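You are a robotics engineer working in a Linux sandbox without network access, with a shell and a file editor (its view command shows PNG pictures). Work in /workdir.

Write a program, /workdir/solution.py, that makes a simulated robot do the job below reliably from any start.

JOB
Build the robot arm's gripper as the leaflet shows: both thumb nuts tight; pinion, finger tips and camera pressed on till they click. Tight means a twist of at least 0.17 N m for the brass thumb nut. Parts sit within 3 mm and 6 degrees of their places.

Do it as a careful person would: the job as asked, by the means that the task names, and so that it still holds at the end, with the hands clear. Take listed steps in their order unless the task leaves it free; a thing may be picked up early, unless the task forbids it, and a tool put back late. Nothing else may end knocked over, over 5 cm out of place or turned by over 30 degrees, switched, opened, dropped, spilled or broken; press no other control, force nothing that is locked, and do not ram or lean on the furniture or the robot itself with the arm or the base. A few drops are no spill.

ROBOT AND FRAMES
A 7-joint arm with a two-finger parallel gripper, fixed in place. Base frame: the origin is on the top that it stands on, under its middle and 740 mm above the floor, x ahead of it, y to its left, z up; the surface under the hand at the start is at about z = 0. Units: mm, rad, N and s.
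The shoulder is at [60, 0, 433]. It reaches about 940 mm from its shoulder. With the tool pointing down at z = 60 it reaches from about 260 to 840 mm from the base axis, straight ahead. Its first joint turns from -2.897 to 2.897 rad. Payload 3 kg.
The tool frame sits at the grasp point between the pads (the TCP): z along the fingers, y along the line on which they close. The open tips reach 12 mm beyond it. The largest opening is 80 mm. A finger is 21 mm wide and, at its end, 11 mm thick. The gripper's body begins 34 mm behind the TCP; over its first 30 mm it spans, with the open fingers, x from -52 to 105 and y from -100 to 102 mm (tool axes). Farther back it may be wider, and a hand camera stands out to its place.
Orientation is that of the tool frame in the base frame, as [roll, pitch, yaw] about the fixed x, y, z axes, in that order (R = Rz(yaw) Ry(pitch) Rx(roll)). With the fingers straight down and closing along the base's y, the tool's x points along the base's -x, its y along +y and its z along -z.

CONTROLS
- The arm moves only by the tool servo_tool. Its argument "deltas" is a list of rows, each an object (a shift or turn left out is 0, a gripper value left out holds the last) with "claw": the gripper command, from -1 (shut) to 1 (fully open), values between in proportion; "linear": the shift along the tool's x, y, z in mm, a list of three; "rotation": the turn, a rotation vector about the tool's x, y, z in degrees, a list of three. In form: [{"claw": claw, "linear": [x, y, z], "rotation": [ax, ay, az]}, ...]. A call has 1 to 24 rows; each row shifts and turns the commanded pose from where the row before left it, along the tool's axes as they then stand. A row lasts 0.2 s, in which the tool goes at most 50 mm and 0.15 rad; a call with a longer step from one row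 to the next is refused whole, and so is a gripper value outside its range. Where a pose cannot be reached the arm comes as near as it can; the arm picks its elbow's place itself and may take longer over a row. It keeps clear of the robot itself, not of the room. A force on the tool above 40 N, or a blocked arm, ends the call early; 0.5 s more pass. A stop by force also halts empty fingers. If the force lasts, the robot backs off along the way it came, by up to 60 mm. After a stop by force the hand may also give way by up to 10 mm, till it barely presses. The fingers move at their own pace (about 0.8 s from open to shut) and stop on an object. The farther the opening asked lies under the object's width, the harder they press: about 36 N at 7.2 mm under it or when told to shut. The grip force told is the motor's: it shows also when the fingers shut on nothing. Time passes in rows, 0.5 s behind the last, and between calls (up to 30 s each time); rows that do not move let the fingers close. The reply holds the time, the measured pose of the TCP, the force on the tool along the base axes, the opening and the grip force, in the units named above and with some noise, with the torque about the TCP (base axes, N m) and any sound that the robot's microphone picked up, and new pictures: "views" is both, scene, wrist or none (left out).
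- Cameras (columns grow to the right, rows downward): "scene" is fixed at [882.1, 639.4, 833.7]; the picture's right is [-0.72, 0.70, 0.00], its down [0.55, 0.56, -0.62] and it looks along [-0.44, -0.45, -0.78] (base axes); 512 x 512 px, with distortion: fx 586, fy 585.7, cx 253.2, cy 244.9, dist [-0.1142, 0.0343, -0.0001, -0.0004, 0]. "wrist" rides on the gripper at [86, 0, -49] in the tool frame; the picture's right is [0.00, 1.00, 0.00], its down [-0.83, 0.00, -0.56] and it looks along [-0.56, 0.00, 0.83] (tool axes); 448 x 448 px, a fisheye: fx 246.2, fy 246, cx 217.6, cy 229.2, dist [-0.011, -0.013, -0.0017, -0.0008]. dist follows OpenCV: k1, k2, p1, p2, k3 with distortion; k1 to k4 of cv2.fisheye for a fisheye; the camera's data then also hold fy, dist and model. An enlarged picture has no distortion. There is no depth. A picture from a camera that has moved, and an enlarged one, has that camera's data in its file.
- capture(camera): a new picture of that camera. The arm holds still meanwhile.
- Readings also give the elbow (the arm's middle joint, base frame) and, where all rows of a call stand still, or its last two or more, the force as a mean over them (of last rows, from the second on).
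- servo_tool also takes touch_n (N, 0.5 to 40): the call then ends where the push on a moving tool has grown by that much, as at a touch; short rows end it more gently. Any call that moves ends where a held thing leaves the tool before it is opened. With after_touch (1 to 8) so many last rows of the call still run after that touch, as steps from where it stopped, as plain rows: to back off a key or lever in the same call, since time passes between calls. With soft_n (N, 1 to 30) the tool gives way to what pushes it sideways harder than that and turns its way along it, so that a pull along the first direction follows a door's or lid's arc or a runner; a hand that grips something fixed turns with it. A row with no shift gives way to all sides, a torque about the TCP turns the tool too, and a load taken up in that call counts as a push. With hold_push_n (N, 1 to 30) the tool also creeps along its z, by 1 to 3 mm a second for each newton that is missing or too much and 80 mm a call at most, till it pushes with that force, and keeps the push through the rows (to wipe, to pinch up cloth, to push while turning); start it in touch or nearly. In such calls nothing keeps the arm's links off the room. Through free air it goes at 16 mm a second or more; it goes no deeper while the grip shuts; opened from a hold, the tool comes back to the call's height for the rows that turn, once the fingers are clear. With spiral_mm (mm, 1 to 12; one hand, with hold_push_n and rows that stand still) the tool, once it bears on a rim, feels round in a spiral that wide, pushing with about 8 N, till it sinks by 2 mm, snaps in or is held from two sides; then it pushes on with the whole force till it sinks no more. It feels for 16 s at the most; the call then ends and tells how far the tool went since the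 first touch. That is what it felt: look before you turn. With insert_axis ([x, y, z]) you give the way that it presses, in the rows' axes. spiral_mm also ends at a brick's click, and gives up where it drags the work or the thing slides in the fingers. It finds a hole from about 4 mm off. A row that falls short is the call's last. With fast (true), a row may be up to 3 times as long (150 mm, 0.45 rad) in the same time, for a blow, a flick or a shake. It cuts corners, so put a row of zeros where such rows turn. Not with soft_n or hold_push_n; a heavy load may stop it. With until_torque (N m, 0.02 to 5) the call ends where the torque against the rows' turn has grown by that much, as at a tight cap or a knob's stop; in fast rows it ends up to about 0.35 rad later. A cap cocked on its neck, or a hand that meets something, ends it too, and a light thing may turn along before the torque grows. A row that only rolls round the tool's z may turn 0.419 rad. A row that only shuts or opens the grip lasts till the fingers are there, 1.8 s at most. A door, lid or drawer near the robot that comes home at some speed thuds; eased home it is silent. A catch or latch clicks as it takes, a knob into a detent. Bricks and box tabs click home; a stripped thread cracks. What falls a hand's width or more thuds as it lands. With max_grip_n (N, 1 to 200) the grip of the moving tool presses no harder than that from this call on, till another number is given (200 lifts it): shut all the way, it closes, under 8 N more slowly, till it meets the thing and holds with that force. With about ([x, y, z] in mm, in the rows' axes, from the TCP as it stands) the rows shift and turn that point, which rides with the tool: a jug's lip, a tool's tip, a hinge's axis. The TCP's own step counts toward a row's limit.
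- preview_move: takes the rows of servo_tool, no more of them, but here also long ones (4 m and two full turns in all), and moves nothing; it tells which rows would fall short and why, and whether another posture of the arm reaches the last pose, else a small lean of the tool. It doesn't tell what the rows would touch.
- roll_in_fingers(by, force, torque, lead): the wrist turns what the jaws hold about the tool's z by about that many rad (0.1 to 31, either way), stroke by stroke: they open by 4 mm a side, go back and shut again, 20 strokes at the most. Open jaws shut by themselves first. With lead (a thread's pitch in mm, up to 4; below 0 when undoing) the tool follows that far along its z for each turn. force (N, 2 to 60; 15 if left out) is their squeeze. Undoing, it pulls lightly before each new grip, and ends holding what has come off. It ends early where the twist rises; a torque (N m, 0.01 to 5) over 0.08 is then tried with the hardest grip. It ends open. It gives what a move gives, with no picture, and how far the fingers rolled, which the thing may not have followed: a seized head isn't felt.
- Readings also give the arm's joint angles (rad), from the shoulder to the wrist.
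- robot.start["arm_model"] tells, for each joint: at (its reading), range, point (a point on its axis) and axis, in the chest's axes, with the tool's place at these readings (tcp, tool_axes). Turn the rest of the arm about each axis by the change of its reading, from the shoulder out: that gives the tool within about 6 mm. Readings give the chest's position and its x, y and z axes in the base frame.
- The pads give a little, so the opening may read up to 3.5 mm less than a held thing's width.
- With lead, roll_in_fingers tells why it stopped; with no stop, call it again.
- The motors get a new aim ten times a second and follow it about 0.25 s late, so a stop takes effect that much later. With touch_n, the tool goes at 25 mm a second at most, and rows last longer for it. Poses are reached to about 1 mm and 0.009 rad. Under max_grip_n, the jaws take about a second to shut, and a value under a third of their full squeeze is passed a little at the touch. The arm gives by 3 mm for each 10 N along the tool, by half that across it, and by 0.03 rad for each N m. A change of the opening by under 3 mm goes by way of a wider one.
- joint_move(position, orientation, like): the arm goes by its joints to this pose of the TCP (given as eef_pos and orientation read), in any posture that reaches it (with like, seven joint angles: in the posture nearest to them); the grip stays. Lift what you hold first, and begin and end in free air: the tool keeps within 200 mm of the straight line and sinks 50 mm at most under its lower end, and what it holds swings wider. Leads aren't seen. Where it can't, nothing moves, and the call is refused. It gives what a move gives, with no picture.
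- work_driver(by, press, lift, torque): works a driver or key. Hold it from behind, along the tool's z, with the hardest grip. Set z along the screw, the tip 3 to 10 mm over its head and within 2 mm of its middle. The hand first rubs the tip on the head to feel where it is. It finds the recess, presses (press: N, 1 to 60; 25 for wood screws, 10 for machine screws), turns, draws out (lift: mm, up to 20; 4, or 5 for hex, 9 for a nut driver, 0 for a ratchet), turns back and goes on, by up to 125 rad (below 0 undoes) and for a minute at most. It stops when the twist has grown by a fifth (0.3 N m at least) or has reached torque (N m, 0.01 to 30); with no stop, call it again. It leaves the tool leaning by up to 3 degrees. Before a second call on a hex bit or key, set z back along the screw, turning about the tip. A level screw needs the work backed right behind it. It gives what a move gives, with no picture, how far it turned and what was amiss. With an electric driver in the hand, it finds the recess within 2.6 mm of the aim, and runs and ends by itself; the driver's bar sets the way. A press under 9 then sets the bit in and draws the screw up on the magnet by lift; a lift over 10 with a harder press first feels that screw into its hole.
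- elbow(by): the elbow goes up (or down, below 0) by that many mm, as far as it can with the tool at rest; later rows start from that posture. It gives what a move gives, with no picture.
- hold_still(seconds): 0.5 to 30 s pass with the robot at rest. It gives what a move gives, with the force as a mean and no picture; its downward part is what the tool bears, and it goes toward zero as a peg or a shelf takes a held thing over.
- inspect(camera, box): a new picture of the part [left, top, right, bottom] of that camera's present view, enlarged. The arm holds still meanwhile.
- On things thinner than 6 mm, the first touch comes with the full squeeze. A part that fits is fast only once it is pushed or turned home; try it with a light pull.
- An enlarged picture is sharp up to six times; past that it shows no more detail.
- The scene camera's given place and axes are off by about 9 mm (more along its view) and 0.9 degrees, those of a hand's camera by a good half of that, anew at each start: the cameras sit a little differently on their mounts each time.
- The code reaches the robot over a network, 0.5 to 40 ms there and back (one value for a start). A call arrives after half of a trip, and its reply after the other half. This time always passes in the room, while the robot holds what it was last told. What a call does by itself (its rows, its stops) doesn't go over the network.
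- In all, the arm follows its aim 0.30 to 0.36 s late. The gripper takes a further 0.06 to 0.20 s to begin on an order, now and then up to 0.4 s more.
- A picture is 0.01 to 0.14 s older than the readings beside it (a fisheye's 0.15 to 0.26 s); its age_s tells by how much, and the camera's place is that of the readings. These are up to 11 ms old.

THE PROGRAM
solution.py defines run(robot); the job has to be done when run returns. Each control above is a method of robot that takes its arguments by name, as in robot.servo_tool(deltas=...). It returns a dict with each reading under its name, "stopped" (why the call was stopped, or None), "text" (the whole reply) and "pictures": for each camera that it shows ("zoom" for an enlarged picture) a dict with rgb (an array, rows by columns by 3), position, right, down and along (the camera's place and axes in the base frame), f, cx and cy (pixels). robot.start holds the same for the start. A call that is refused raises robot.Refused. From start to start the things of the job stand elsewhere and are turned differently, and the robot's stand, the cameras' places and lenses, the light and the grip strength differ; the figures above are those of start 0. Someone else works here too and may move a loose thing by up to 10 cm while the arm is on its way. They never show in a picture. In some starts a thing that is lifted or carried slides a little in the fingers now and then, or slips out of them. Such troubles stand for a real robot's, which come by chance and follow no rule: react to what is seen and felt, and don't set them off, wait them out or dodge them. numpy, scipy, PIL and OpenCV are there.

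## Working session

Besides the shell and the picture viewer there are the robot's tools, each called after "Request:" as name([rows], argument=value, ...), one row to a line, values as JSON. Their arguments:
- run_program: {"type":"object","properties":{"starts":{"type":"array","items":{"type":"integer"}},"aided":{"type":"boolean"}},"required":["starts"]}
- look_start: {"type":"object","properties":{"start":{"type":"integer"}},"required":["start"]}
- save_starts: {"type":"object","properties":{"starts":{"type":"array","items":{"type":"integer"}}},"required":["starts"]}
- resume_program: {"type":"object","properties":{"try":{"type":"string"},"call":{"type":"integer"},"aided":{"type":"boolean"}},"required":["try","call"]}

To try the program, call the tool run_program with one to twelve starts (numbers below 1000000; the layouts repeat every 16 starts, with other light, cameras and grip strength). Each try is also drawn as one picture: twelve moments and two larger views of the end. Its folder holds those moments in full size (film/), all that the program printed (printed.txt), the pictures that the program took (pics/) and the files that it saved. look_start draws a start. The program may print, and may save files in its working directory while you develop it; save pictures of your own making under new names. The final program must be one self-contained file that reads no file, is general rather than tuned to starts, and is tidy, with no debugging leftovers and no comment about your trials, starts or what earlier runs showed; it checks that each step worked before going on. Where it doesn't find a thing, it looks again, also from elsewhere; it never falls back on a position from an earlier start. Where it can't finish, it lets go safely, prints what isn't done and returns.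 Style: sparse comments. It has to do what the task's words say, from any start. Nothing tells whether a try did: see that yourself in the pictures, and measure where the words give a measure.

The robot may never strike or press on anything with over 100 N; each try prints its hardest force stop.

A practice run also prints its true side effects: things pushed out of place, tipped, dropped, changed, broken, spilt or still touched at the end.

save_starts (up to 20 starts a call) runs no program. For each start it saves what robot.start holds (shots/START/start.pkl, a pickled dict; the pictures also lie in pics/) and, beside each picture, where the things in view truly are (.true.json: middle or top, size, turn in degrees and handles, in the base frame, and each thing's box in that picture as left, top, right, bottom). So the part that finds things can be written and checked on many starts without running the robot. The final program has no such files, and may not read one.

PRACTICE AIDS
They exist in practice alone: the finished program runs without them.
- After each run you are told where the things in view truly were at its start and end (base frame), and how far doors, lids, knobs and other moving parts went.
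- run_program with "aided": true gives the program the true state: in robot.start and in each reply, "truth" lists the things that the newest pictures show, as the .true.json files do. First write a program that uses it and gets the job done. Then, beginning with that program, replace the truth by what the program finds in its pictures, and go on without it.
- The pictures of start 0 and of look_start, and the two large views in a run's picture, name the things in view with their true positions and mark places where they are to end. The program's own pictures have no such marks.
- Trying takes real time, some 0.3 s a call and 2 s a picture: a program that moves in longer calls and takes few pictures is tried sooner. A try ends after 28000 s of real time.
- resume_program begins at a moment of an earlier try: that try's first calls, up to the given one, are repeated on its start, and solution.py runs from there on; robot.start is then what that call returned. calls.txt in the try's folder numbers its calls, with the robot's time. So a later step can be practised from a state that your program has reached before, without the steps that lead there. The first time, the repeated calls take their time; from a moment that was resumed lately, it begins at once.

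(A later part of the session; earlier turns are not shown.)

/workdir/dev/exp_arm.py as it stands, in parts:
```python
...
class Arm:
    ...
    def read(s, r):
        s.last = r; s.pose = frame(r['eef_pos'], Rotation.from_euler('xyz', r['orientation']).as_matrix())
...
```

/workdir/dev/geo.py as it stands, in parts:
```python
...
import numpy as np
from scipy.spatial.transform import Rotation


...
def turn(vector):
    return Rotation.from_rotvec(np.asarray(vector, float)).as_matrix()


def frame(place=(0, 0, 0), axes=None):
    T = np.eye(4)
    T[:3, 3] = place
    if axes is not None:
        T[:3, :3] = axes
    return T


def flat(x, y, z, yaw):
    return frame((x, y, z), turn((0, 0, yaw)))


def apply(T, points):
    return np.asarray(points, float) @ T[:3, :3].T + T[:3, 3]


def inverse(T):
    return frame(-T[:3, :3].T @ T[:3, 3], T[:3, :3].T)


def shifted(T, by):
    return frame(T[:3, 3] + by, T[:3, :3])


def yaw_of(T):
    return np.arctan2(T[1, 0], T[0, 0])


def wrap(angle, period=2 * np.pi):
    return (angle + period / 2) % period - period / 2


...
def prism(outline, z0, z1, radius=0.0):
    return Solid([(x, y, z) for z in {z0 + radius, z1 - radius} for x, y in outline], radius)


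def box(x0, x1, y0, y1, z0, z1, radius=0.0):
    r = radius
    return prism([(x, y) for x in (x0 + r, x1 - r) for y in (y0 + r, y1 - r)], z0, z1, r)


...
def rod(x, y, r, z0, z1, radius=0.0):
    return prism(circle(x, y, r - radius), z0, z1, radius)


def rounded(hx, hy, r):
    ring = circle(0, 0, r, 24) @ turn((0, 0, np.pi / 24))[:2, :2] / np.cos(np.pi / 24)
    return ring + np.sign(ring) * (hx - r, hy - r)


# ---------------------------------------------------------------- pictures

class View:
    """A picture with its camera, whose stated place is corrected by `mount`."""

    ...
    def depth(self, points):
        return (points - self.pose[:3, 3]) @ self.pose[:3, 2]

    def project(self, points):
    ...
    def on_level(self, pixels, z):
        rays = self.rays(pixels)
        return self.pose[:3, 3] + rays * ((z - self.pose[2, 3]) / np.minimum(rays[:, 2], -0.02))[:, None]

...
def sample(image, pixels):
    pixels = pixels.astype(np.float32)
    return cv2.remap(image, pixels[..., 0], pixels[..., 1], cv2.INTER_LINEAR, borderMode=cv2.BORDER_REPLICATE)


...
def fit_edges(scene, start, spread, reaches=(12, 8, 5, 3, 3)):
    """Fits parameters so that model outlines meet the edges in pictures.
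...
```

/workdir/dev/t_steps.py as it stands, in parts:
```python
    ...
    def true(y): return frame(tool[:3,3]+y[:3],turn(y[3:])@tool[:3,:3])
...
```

```bash
cd /workdir && cp dev/models.py dev/models_old.py && cp dev/geo.py dev/geo_old.py && python3 - <<'E'
s=open('dev/geo.py').read()
s=s.replace("from scipy.spatial.transform import Rotation\n","from scipy.spatial import ConvexHull\nfrom scipy.spatial.transform import Rotation\n")
s=s.replace('''

# ---------------------------------------------------------------- pictures
''','''

def surface(solids, spacing):
    """Points all over the faces of the solids."""
    points = []
    for solid in solids:
        hull = ConvexHull(solid.corners)
        for corners, plane in zip(solid.corners[hull.simplices], hull.equations):
            n = int(np.linalg.norm(corners - corners[[1, 2, 0]], axis=1).max() / spacing) + 1
            shares = np.array([(i, j, n - i - j) for i in range(n + 1) for j in range(n + 1 - i)]) / n
            points.append(shares @ corners + plane[:3] * solid.radius)
    points = np.concatenate(points)
    points = points[np.argsort(-np.abs(points).sum(1))]
    return points[np.unique(np.round(points / spacing), axis=0, return_index=True)[1]]


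def bounds(solids):
    return (np.min([s.corners.min(0) - s.radius for s in solids], 0),
            np.max([s.corners.max(0) + s.radius for s in solids], 0))


def distance_to_block(origin, rays, solid, T, margin=0.0):
    """How far the rays go before they meet the solid's bounding box; inf where they miss it."""
    low, high = bounds([solid])
    start, along = apply(inverse(T), origin), rays @ T[:3, :3] + 1e-9
    a, b = (low - margin - start) / along, (high + margin - start) / along
    enter, leave = np.minimum(a, b).max(1), np.maximum(a, b).min(1)
    return np.where((enter < leave) & (leave > 0), enter, np.inf)


# ---------------------------------------------------------------- pictures
''')
open('dev/geo.py','w').write(s)
E
cat > dev/models.py <<'E'


# ---------------------------------------------------------------- the kit
# Each part has its origin on its underside. The housing's is on the table, under the servo's
# shaft, with the camera's peg at +x, +y.

DECK, RIM, POST_TOP, STUD_TOP = 34.8, 40.5, 59.5, 74.6
STUDS = (46.0, -46.0)
PEG = (50.0, 48.0)
JAW_POST = 38.0


def jaw_solids():
    teeth = [prism([(x - 2.1, 18.8), (x + 2.1, 18.8), (x + 0.5, 14.1), (x - 0.5, 14.1), (x, 21)], 0, 24)
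             for x in -72.7 + 2 * np.pi * np.arange(12)]
    return [box(-76, 5, 18.8, 30.9, 0, 24), box(-5, 5, -8, 20, 14.5, 24), box(-5, 5, -8, 8, 14.5, 43.8),
            box(-2.9, 2.9, -5, 5, 42, 56.8, 0.5), *teeth]


def pinion_solids():
    tooth = np.array([(12.5, -1.7), (12.5, 1.7), (16, 1.35), (16, -1.35), (17.9, 0.5), (17.9, -0.5)])
    return [rod(0, 0, 13.5, 1, 11.2), *[prism(tooth @ turn((0, 0, k * np.pi / 8))[:2, :2], 1, 11.2) for k in range(16)]]


SOLIDS = {
    'housing': [box(-83.8, 83.8, -58, 58, 0, 6), prism(rounded(66, 57, 6.5), 6, DECK), box(-66, 66, -34.9, 34.9, DECK, RIM),
                *[rod(0, y, 7.4, DECK, POST_TOP) for y in STUDS], *[rod(0, y, 2.9, POST_TOP, STUD_TOP, 0.5) for y in STUDS]],
    'peg': [box(PEG[0] - 4, PEG[0] + 4, PEG[1] - 4, PEG[1] + 4, DECK, 46.4, 0.4)],
    'servo': [box(-30, 10, -10, 10, 0, 37.2, 0.5), box(-37, 17, -9.8, 9.8, 27.8, 29.8, 0.3),
              rod(0, 0, 6.3, 36, 39.6), rod(0, 0, 3, 39.1, 46.2, 0.5)],
    'pinion': pinion_solids(),
    'jaw': jaw_solids(),
    'bridge': [prism(rounded(18.5, 56.5, 8.5), 0, 4, 0.5), box(-8, 8, -14, 14, 0, 16, 1)],
    'nut': [rod(0, 0, 12.15, 4.5, 14), rod(0, 0, 7, 0, 5)],
    'tip': [box(-7.5, 7.5, -10, 10, 0, 23.2, 1.8)],
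    'camera': [box(-9, 9, -9, 9, 0, 22.3, 1.6), rod(0, 0, 6.5, 21, 27.8, 0.5)],
    'leaflet': [box(-210, 210, -3, 0, 0, 297)],
    'stand': [box(-180, 147, -135, 215, 70, 100)],
}
LEAFLET_LEAN = frame(axes=turn((0.47, 0, 0)))
POCKET = box(-30.5, 10.5, -10.5, 10.5, DECK, DECK)

# Outlines that show as edges, each with the ink that is higher inside it.
FEATURES = {
    'housing': [(SOLIDS['housing'], 'white'), (SOLIDS['peg'], 'dark'), ([POCKET], 'dark'),
                ([box(20.1, 62, -13.7, 13.7, 40.2, 40.2)], 'light'), ([box(-62, -40.1, -13.7, 13.7, 40.2, 40.2)], 'light'),
                ([box(-62, 62, -31.4, 31.4, RIM, RIM)], 'dark')],
    'servo': [(SOLIDS['servo'][:3], 'dark'), (SOLIDS['servo'][3:], 'warm')],
    'pinion': [(SOLIDS['pinion'], 'warm')],
    'jaw': [(SOLIDS['jaw'], 'blue')],
    'bridge': [(SOLIDS['bridge'], 'dark')],
    'nut': [(SOLIDS['nut'], 'warm'), ([rod(0, 0, 3.65, 14, 14)], 'dark')],
    'tip': [(SOLIDS['tip'], 'warm')],
    'camera': [(SOLIDS['camera'], 'dark')],
}
COUNT = {'servo': 1, 'pinion': 1, 'jaw': 2, 'bridge': 1, 'nut': 2, 'tip': 2, 'camera': 1}
SYMMETRY = {'housing': 2, 'servo': 1, 'pinion': 16, 'jaw': 1, 'bridge': 2, 'nut': 24, 'tip': 2, 'camera': 4}
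SURFACES = {kind: surface(solids, {'leaflet': 12, 'stand': 8}.get(kind, 3)) for kind, solids in SOLIDS.items()}


class Thing:
    def __init__(self, kind, pose, score=1.0):
        self.kind, self.pose, self.score = kind, pose, score

    @property
    def middle(self):
        return apply(self.pose, np.mean(bounds(SOLIDS[self.kind]), 0))

    @property
    def points(self):
        return apply(self.pose, SURFACES[self.kind])

    @property
    def blocks(self):
        return [(solid, self.pose) for solid in SOLIDS[self.kind][:7 if self.kind == 'housing' else 4]]
E
cat > dev/sight.py <<'E'


# ---------------------------------------------------------------- finding things

def table_tint(view):
    """The table's colour in this picture, or None if too little of it shows."""
    r, g, b = np.moveaxis(view.rgb.astype(np.float32), 2, 0)
    green = (g > 1.12 * r) & (g > 1.02 * b) & (g > 30)
    return np.median(tints(view)[green], 0) if green.mean() > 0.03 else None


def tints(view):
    r, g, b = np.moveaxis(np.log(cv2.GaussianBlur(view.rgb.astype(np.float32), (0, 0), 0.6) + 8), 2, 0)
    return np.dstack([r - g, b - g, g])


def colour_masks(view, table):
    red, blue, light = np.moveaxis(tints(view) - table, 2, 0)
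    hue, strength = np.degrees(np.arctan2(blue, red)), np.hypot(red, blue)
    plain = (hue > -8) & (hue < 58) & (strength > 0.16) & (strength < 0.48)
    return {
        'table': (strength < 0.12) & (light > -0.9),
        'white': plain & (light > -0.3),
        'servo': plain & (light < -0.55),
        'bridge': plain & (light < -0.02),
        'jaw': (hue > 75) & (hue < 135) & (strength > 0.3),
        'tip': (hue > -12) & (hue < 15) & (strength > 0.55),
        'pinion': (hue > -40) & (hue < -12) & (strength > 0.45),
        'nut': (hue > -85) & (hue < -40) & (strength > 0.35),
        'camera': (hue > -178) & (hue < -115) & (strength > 0.16) & (light < -0.15),
    }


def covered(view, blocks, margin):
    """The pixels in which any of the blocks shows."""
    rows, columns = view.rgb.shape[:2]
    grid = np.stack(np.meshgrid(np.arange(1.5, columns, 4), np.arange(1.5, rows, 4)), -1)
    rays = view.rays(grid.reshape(-1, 2))
    hit = np.zeros(len(rays), bool)
    for solid, T in blocks:
        hit |= np.isfinite(distance_to_block(view.pose[:3, 3], rays, solid, T, margin))
    return cv2.resize(hit.reshape(grid.shape[:2]).astype(np.float32), (columns, rows)) > 0.3


def silhouette(view, solids, T, scale=1.0):
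    """The solids drawn on a small patch, and the patch's corner in the scaled picture."""
    rings = [view.project(apply(T, s.corners + s.radius * np.sign(s.corners - s.corners.mean(0)))) * scale for s in solids]
    corner = np.floor(np.concatenate(rings).min(0)).astype(int) - 5
    size = np.clip(np.ceil(np.concatenate(rings).max(0)).astype(int) + 6 - corner, 1, 2000)
    patch = np.zeros(size[::-1], np.uint8)
    for ring in rings:
        cv2.fillConvexPoly(patch, cv2.convexHull(np.round((ring - corner) * 16).astype(np.int32)), 1, shift=4)
    return patch, corner


def cut(image, corner, size):
    """A part of the image; zero where it lies outside."""
    shift = np.float32([[1, 0, -corner[0]], [0, 1, -corner[1]]])
    return cv2.warpAffine(image, shift, (int(size[0]), int(size[1])), flags=cv2.INTER_NEAREST)


def match(view, evidence, kind, poses, reach):
    """Slides the kind's silhouette, in each pose, over evidence (+1 its colour, -1 not, 0 unknown)."""
    solids = SOLIDS[kind]
    low, high = bounds(solids)
    middle = Thing(kind, poses[0]).middle
    per_mm = np.linalg.norm(np.diff(view.project([middle, middle + view.pose[:3, 0]]), axis=0))
    scale = min(1.0, 55 / (np.linalg.norm(high - low) * per_mm))
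    small = cv2.warpAffine(cv2.GaussianBlur(evidence, (0, 0), 0.4 / scale), np.float32([[scale, 0, 0], [0, scale, 0]]),
                           tuple(int(n * scale) + 1 for n in evidence.shape[::-1]))
    slack = int(reach * per_mm * scale) + 2
    best = Thing(kind, poses[0], -1.0)
    for T in poses:
        patch, corner = silhouette(view, solids, T, scale)
        ring = cv2.dilate(patch, np.ones((7, 7), np.uint8)) - patch
        near = cut(small, corner - slack, np.array(patch.shape[::-1]) + 2 * slack)
        score = (cv2.matchTemplate(near, patch.astype(np.float32), cv2.TM_CCORR)
                 - cv2.matchTemplate(np.maximum(near, 0), ring.astype(np.float32), cv2.TM_CCORR)) / max(patch.sum(), 1)
        _, top, _, at = cv2.minMaxLoc(score)
        if top > best.score:
            middle = Thing(kind, T).middle
            moved = view.on_level(view.project(middle) + (np.array(at) - slack) / scale, middle[2])[0]
            best = Thing(kind, shifted(T, moved - middle), top)
    return best


def turned_poses(kind, place, count=24):
    """The kind upright with its middle over place, in all turns that look different."""
    middle = np.mean(bounds(SOLIDS[kind]), 0) * (1, 1, 0)
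    period = 2 * np.pi / SYMMETRY[kind]
    turns = 1 if kind == 'nut' else max(count // SYMMETRY[kind], 4)
    return [flat(*place[:2], 0, k * period / turns) @ frame(-middle) for k in range(turns)]


def refine(view, thing, hiding=(), reaches=(8, 5, 3, 3)):
    """The thing after a fit of its place and turn; its score is the share of its outline found."""
    def pose(x):
        return shifted(thing.pose, (x[0], x[1], 0)) @ frame(axes=turn(thing.pose[2, :3] * x[2]))
    x, matched, _ = fit_edges(lambda x: [(view, pose(x), FEATURES[thing.kind], hiding)], np.zeros(3), (4, 4, 0.15), reaches)
    return Thing(thing.kind, pose(x), matched)


def spot(view, table, hiding, kinds=COUNT):
    """The loose parts that stand on the table in this picture."""
    masks = colour_masks(view, table)
    blind = covered(view, hiding, 3)
    coloured = np.any([masks[kind] for kind in ('jaw', 'tip', 'pinion', 'nut', 'camera')], 0)
    found = []
    for kind in kinds:
        low, high = bounds(SOLIDS[kind])
        evidence = np.where(blind, 0, np.where(masks[kind], 1, np.where(coloured, -0.2, -1))).astype(np.float32)
        if kind in ('camera', 'servo', 'nut'):
            evidence[(evidence < 0) & ~masks['table']] = 0.0
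        tried = np.zeros(blind.shape, bool)
        for _ in range(8):
            count, labels, stats, centres = cv2.connectedComponentsWithStats(((evidence > 0) & ~tried).astype(np.uint8))
            places = view.on_level(centres, 0.4 * high[2])
            area = stats[:, 4] * (np.linalg.norm(places - view.pose[:3, 3], axis=1) / view.focal[0]) ** 2
            area /= np.prod(np.sort(high - low)[1:])
            likely = [i for i in range(1, count) if 0.1 < area[i] < 5 and stats[i, 4] > 12 and np.hypot(*places[i, :2]) < 1050]
            if not likely:
                break
            i = min(likely, key=lambda i: abs(np.log(area[i] / 0.8)))
            thing = match(view, evidence, kind, turned_poses(kind, places[i]), 0.5 * np.linalg.norm(high - low))
            thing = match(view, evidence, kind, [thing.pose @ flat(0, 0, 0, a) for a in (0, -0.13, -0.065, 0.065, 0.13)], 8)
            patch, corner = silhouette(view, SOLIDS[kind], thing.pose)
            ring = cv2.dilate(patch, np.ones((9, 9), np.uint8)) > patch
            on_table = cut(masks['table'].astype(np.uint8), corner, patch.shape[::-1])[ring].mean()
            if thing.score > 0.3 and on_table > 0.25:
                found.append(thing)
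                evidence[cut(cv2.dilate(patch, np.ones((3, 3), np.uint8)), -corner, blind.shape[::-1]) > 0] = 0
            else:
                tried |= labels == i
    kept = []
    for thing in sorted(found, key=lambda t: -t.score):
        if all(np.linalg.norm((thing.middle - other.middle)[:2]) > (40 if {thing.kind, other.kind} == {'servo', 'bridge'} else 12)
               for other in kept):
            kept.append(thing)
    return kept


def ground_map(view, image, z, cell=5.0, size=440):
    """The image as seen from above at a level, and the places of its cells."""
    places = np.dstack([*np.meshgrid(*[(np.arange(size) - size / 2) * cell] * 2), np.full((size, size), z)])
    pixels = view.project(places.reshape(-1, 3)).reshape(size, size, 2)
    seen = ((pixels > 0) & (pixels < np.array(image.shape[::-1]) - 1)).all(2) & (view.depth(places) > 50)
    return sample(image.astype(np.float32), pixels) * seen, places


def find_housing(view, table):
    """A white block with table all round it; which end is which is left open."""
    masks = colour_masks(view, table)
    radius = np.hypot(*np.mgrid[-28:29, -28:29]) * 5
    disc, ring = radius < 55, (radius > 112) & (radius < 140)
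    white, places = ground_map(view, masks['white'], 20)
    green, _ = ground_map(view, masks['table'], 20)
    score = cv2.filter2D(white, -1, disc / disc.sum()) * cv2.filter2D(green, -1, ring / ring.sum())
    place = places[np.unravel_index(np.argmax(score), score.shape)]
    evidence = np.where(masks['white'], 1, np.where(masks['table'], -1, 0.2)).astype(np.float32)
    housing = match(view, evidence, 'housing', turned_poses('housing', place, 48), 40)
    return housing if score.max() > 0.35 and housing.score > 0.5 else None


def find_leaflet(view, table, housing):
    """The leaflet, by its lower edge: white behind it, table in front and beyond both ends."""
    masks = colour_masks(view, table)
    white, places = ground_map(view, masks['white'], 0)
    green, _ = ground_map(view, masks['table'], 0)
    row, column = np.round(housing.pose[1::-1, 3] / 5 + len(white) / 2).astype(int)
    white, green, places = (m[max(row - 130, 0):row + 130, max(column - 130, 0):column + 130] for m in (white, green, places))
    down_rows, across = np.mgrid[-52:53, -52:53] * 5.0
    best, found = 0.45, None
    for yaw in np.radians(np.arange(0, 360, 3)):
        x, y = across * np.cos(yaw) + down_rows * np.sin(yaw), down_rows * np.cos(yaw) - across * np.sin(yaw)
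        behind, front = (np.abs(x) < 205) & (y < 0) & (y > -45), (np.abs(x) < 210) & (y > 0) & (y < 20)
        ends = (np.abs(np.abs(x) - 230) < 18) & (np.abs(y + 5) < 8)
        score = (cv2.filter2D(white, -1, behind / behind.sum())
                 * cv2.filter2D(green, -1, 0.7 * front / front.sum() + 0.3 * ends / ends.sum()))
        score *= (housing.pose[:2, 3] - places[..., :2]) @ (-np.sin(yaw), np.cos(yaw)) > 60
        if score.max() > best:
            best = score.max()
            found = Thing('leaflet', flat(*places[np.unravel_index(np.argmax(score), score.shape)], yaw) @ LEAFLET_LEAN, best)
    return found
E
cat > dev/t_scene.py <<'E'
import sys,json,pickle,time
exec(''.join(open(f'dev/{n}.py').read() for n in ('geo','models','sight')))
np.set_printoptions(precision=1,suppress=True,linewidth=200)
OFF={'servo':((-10,0),np.pi),'jaw':((-35.6,11.4),0)}
NAME={'servo':'servo','jaw':'jaw','plate':'bridge','pinion':'pinion','tip':'tip','nut':'nut','camera':'camera','leaflet':'leaflet'}
print({k:len(v) for k,v in SURFACES.items()})
ims=[]
for i in map(int,sys.argv[1:]):
    s=pickle.load(open(f'shots/{i}/start.pkl','rb')); v=View(s['pictures']['scene']); t0=time.time()
    tb=table_tint(v); H=find_housing(v,tb); sc=H.score; H=refine(v,H,reaches=(4,3,2,2)); t1=time.time(); L=find_leaflet(v,tb,H); t2=time.time()
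    parts=spot(v,tb,H.blocks+L.blocks+Thing('stand',np.eye(4)).blocks); t3=time.time()
    print(i,'H',H.pose[:2,3],round(np.degrees(yaw_of(H.pose))),round(sc,2),round(H.score,2),'L',apply(L.pose@inverse(LEAFLET_LEAN),(0,-96,0))[:2],round(np.degrees(yaw_of(L.pose))),round(L.score,2),np.diff([t0,t1,t2,t3]))
    truth=json.load(open(f'shots/{i}/pics/000_scene.true.json'))['things']; used=set(); line=[]
    for t in truth:
        k=NAME[t['name'].split()[-1]]
        if k=='leaflet': line.append(f"L{t['centre'][:2]}{t['yaw']}"); continue
        c=[p for p in parts if p.kind==k and np.linalg.norm(p.middle[:2]-t['centre'][:2])<50]
        if not c: line.append(f'MISS {k}'); continue
        p=min(c,key=lambda p:np.linalg.norm(p.middle[:2]-t['centre'][:2])); used.add(id(p))
        dy=np.degrees(wrap(yaw_of(p.pose)-np.radians(t['yaw'])-OFF.get(k,(0,0))[1],2*np.pi/SYMMETRY[k]))
        line.append(f"{k[:3]} {p.score:.2f} {dy:.0f}")
    print('    ',' | '.join(line),'  EXTRA',[(p.kind,p.middle[:2].round(),round(p.score,2)) for p in parts if id(p) not in used])
    im=v.rgb.copy()
    for p in parts+[H,L]:
        patch,c=silhouette(v,SOLIDS[p.kind],p.pose); cs,_=cv2.findContours(patch,0,1); cv2.drawContours(im,cs,-1,(255,0,255),1,offset=tuple(map(int,c)))
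    ims.append(im)
while len(ims)%4: ims.append(ims[0]*0)
cv2.imwrite('tmp/a.png',np.vstack([np.hstack(ims[k:k+4]) for k in range(0,len(ims),4)])[:,:,::-1])
E
python3 dev/t_scene.py $(seq 0 15)
```

```text
{'housing': 9593, 'peg': 44, 'servo': 842, 'pinion': 430, 'jaw': 1432, 'bridge': 1163, 'nut': 243, 'tip': 216, 'camera': 231, 'leaflet': 962, 'stand': 4386}
0 H [513.6 195.1] 0 0.76 0.69 L [ 400. -101.] 0 0.9 [0.5 2.3 1.2]
     MISS servo | jaw 0.76 2 | jaw 0.69 2 | bri 0.56 -4 | pin 0.66 4 | tip 0.58 19 | tip 0.56 4 | nut 0.58 7 | nut 0.86 -4 | cam 0.33 -23 | L[388.0, -107.0]180.0   EXTRA []
1 H [432.3 171.3] 0 0.87 0.83 L [ 380. -136.] 0 0.84 [0.4 2.3 1.3]
     ser 0.43 6 | jaw 0.77 -0 | jaw 0.85 -1 | MISS bridge | pin 0.74 -8 | tip 0.41 1 | tip 0.62 82 | nut 0.31 -2 | nut 0.78 2 | cam 0.53 -3   EXTRA [('bridge', array([ 57., -36.]), 0.59)]
2 H [462.8 245.1] 46 0.82 0.54 L [230.8 456.3] -138 0.89 [0.4 2.4 1.3]
     ser 0.30 -164 | jaw 0.74 -2 | jaw 0.73 1 | bri 0.62 -3 | pin 0.72 10 | tip 0.64 -33 | tip 0.59 -18 | nut 0.80 5 | nut 0.75 6 | cam 0.47 15   EXTRA [('servo', array([102., -67.]), 0.32)]
3 H [ 400.3 -299. ] 135 0.8 0.67 L [ 193.7 -474.2] -48 0.85 [0.4 2.4 1.3]
     MISS servo | jaw 0.73 0 | jaw 0.73 0 | bri 0.57 -4 | pin 0.73 -3 | tip 0.69 10 | tip 0.51 -81 | MISS nut | nut 0.78 -5 | MISS camera   EXTRA [('servo', array([-245., -222.]), 0.71), ('tip', array([ 450., -763.]), 0.65)]
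4 H [492.9 178.4] 0 0.84 0.71 L [580. -96.] 0 0.88 [0.4 2.1 1.2]
     MISS servo | jaw 0.72 -2 | jaw 0.71 -1 | bri 0.49 5 | pin 0.69 -7 | tip 0.43 34 | tip 0.60 -42 | nut 0.80 -1 | nut 0.74 -5 | cam 0.37 -39   EXTRA [('bridge', array([ 73., -21.]), 0.57)]
5 H [444.7 149.7] 1 0.76 0.65 L [ 545.  -144.8] 9 0.87 [0.5 2.7 0.9]
     MISS servo | jaw 0.71 3 | jaw 0.65 -3 | MISS bridge | pin 0.54 4 | tip 0.60 -12 | tip 0.47 -86 | nut 0.88 -6 | nut 0.89 -2 | cam 0.39 22   EXTRA []
6 H [ 503.7 -153.5] 0 0.73 0.5 L [475. 111.] 180 0.87 [0.4 2.1 1.3]
     MISS servo | jaw 0.71 -0 | MISS jaw | bri 0.67 -0 | pin 0.67 -2 | tip 0.39 83 | tip 0.61 -12 | nut 0.85 -1 | nut 0.80 -2 | cam 0.34 -19   EXTRA []
7 H [364.6 286.7] 45 0.85 0.83 L [567.9  52.1] 45 0.78 [0.4 2.9 1.6]
     ser 0.37 -170 | jaw 0.67 0 | jaw 0.79 1 | MISS bridge | pin 0.76 3 | MISS tip | tip 0.67 -23 | nut 0.78 5 | nut 0.77 -2 | cam 0.50 -22 | L[594.0, 68.0]-135.0   EXTRA [('tip', array([186.,  79.]), 0.66), ('servo', array([ 77., 170.]), 0.45), ('servo', array([ 292., -330.]), 0.45), ('bridge', array([ 63., 131.]), 0.41)]
8 H [514.4 184.7] 0 0.81 0.79 L [ 555.  -129.8] 9 0.85 [0.5 2.4 1.8]
     MISS servo | jaw 0.77 -1 | jaw 0.74 1 | bri 0.61 -2 | pin 0.70 9 | tip 0.60 -18 | tip 0.59 29 | nut 0.77 -7 | MISS nut | cam 0.43 -24   EXTRA []
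9 H [476.9 136.6] -1 0.88 0.8 L [ 520.  -178.9] 12 0.78 [0.5 2.9 1.6]
     ser 0.31 172 | jaw 0.80 -1 | jaw 0.77 -0 | bri 0.77 -2 | pin 0.68 7 | tip 0.61 45 | tip 0.62 15 | nut 0.85 3 | nut 0.89 -4 | MISS camera | L[543.0, -173.0]-167.0   EXTRA [('servo', array([ 184., -254.]), 0.6), ('servo', array([ -32., -259.]), 0.54)]
10 H [481.  155.4] 180 0.63 0.5 L [ 410.  -140.9] -3 0.87 [0.5 2.9 1.3]
     MISS servo | jaw 0.43 2 | jaw 0.67 -3 | bri 0.32 -4 | pin 0.60 5 | tip 0.65 -7 | tip 0.53 -80 | nut 0.83 4 | nut 0.85 5 | cam 0.38 2   EXTRA []
11 H [495.9 188.7] 0 0.82 0.83 L [505. -71.] 0 0.86 [0.5 2.6 1.4]
     MISS servo | jaw 0.74 -1 | jaw 0.80 -2 | bri 0.37 -5 | pin 0.72 5 | tip 0.66 -33 | tip 0.57 -1 | nut 0.71 5 | nut 0.82 5 | cam 0.47 14 | L[527.0, -66.0]-180.0   EXTRA [('bridge', array([72., -6.]), 0.64)]
12 H [507.8 157.7] 0 0.74 0.7 L [ 520. -121.] 0 0.91 [0.5 2.5 1.7]
     MISS servo | jaw 0.75 -3 | jaw 0.76 3 | bri 0.56 3 | pin 0.69 -2 | tip 0.55 -22 | MISS tip | nut 0.74 6 | nut 0.71 -1 | cam 0.46 -10 | L[515.0, -139.0]-179.0   EXTRA [('bridge', array([84.,  4.]), 0.65), ('bridge', array([ -47., -276.]), 0.44)]
13 H [ 408.5 -295.8] 135 0.79 0.84 L [564.6 -34.6] 129 0.82 [0.5 3.  1.6]
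     MISS servo | jaw 0.70 174 | jaw 0.76 1 | bri 0.79 -0 | pin 0.73 -6 | tip 0.59 23 | tip 0.65 3 | nut 0.83 3 | nut 0.88 6 | cam 0.44 -13   EXTRA []
14 H [473.  208.9] -1 0.79 0.82 L [530.  -90.5] -6 0.84 [0.5 2.6 1.1]
     MISS servo | jaw 0.72 -2 | jaw 0.66 -4 | bri 0.58 -5 | pin 0.62 1 | tip 0.59 -9 | tip 0.61 3 | nut 0.80 -5 | nut 0.81 -4 | cam 0.34 -31 | L[563.0, -111.0]174.0   EXTRA [('bridge', array([-38., 184.]), 0.42), ('bridge', array([ 60., 182.]), 0.32)]
15 H [240.5 439. ] 45 0.79 0.83 L [521.4 287.3] 36 0.83 [0.4 2.5 1.6]
     MISS servo | jaw 0.80 1 | jaw 0.80 -0 | bri 0.65 4 | pin 0.70 -11 | tip 0.67 15 | tip 0.48 5 | nut 0.66 5 | nut 0.71 -7 | cam 0.54 -22 | L[529.0, 298.0]-144.0   EXTRA [('bridge', array([690., 339.]), 0.57)]
```

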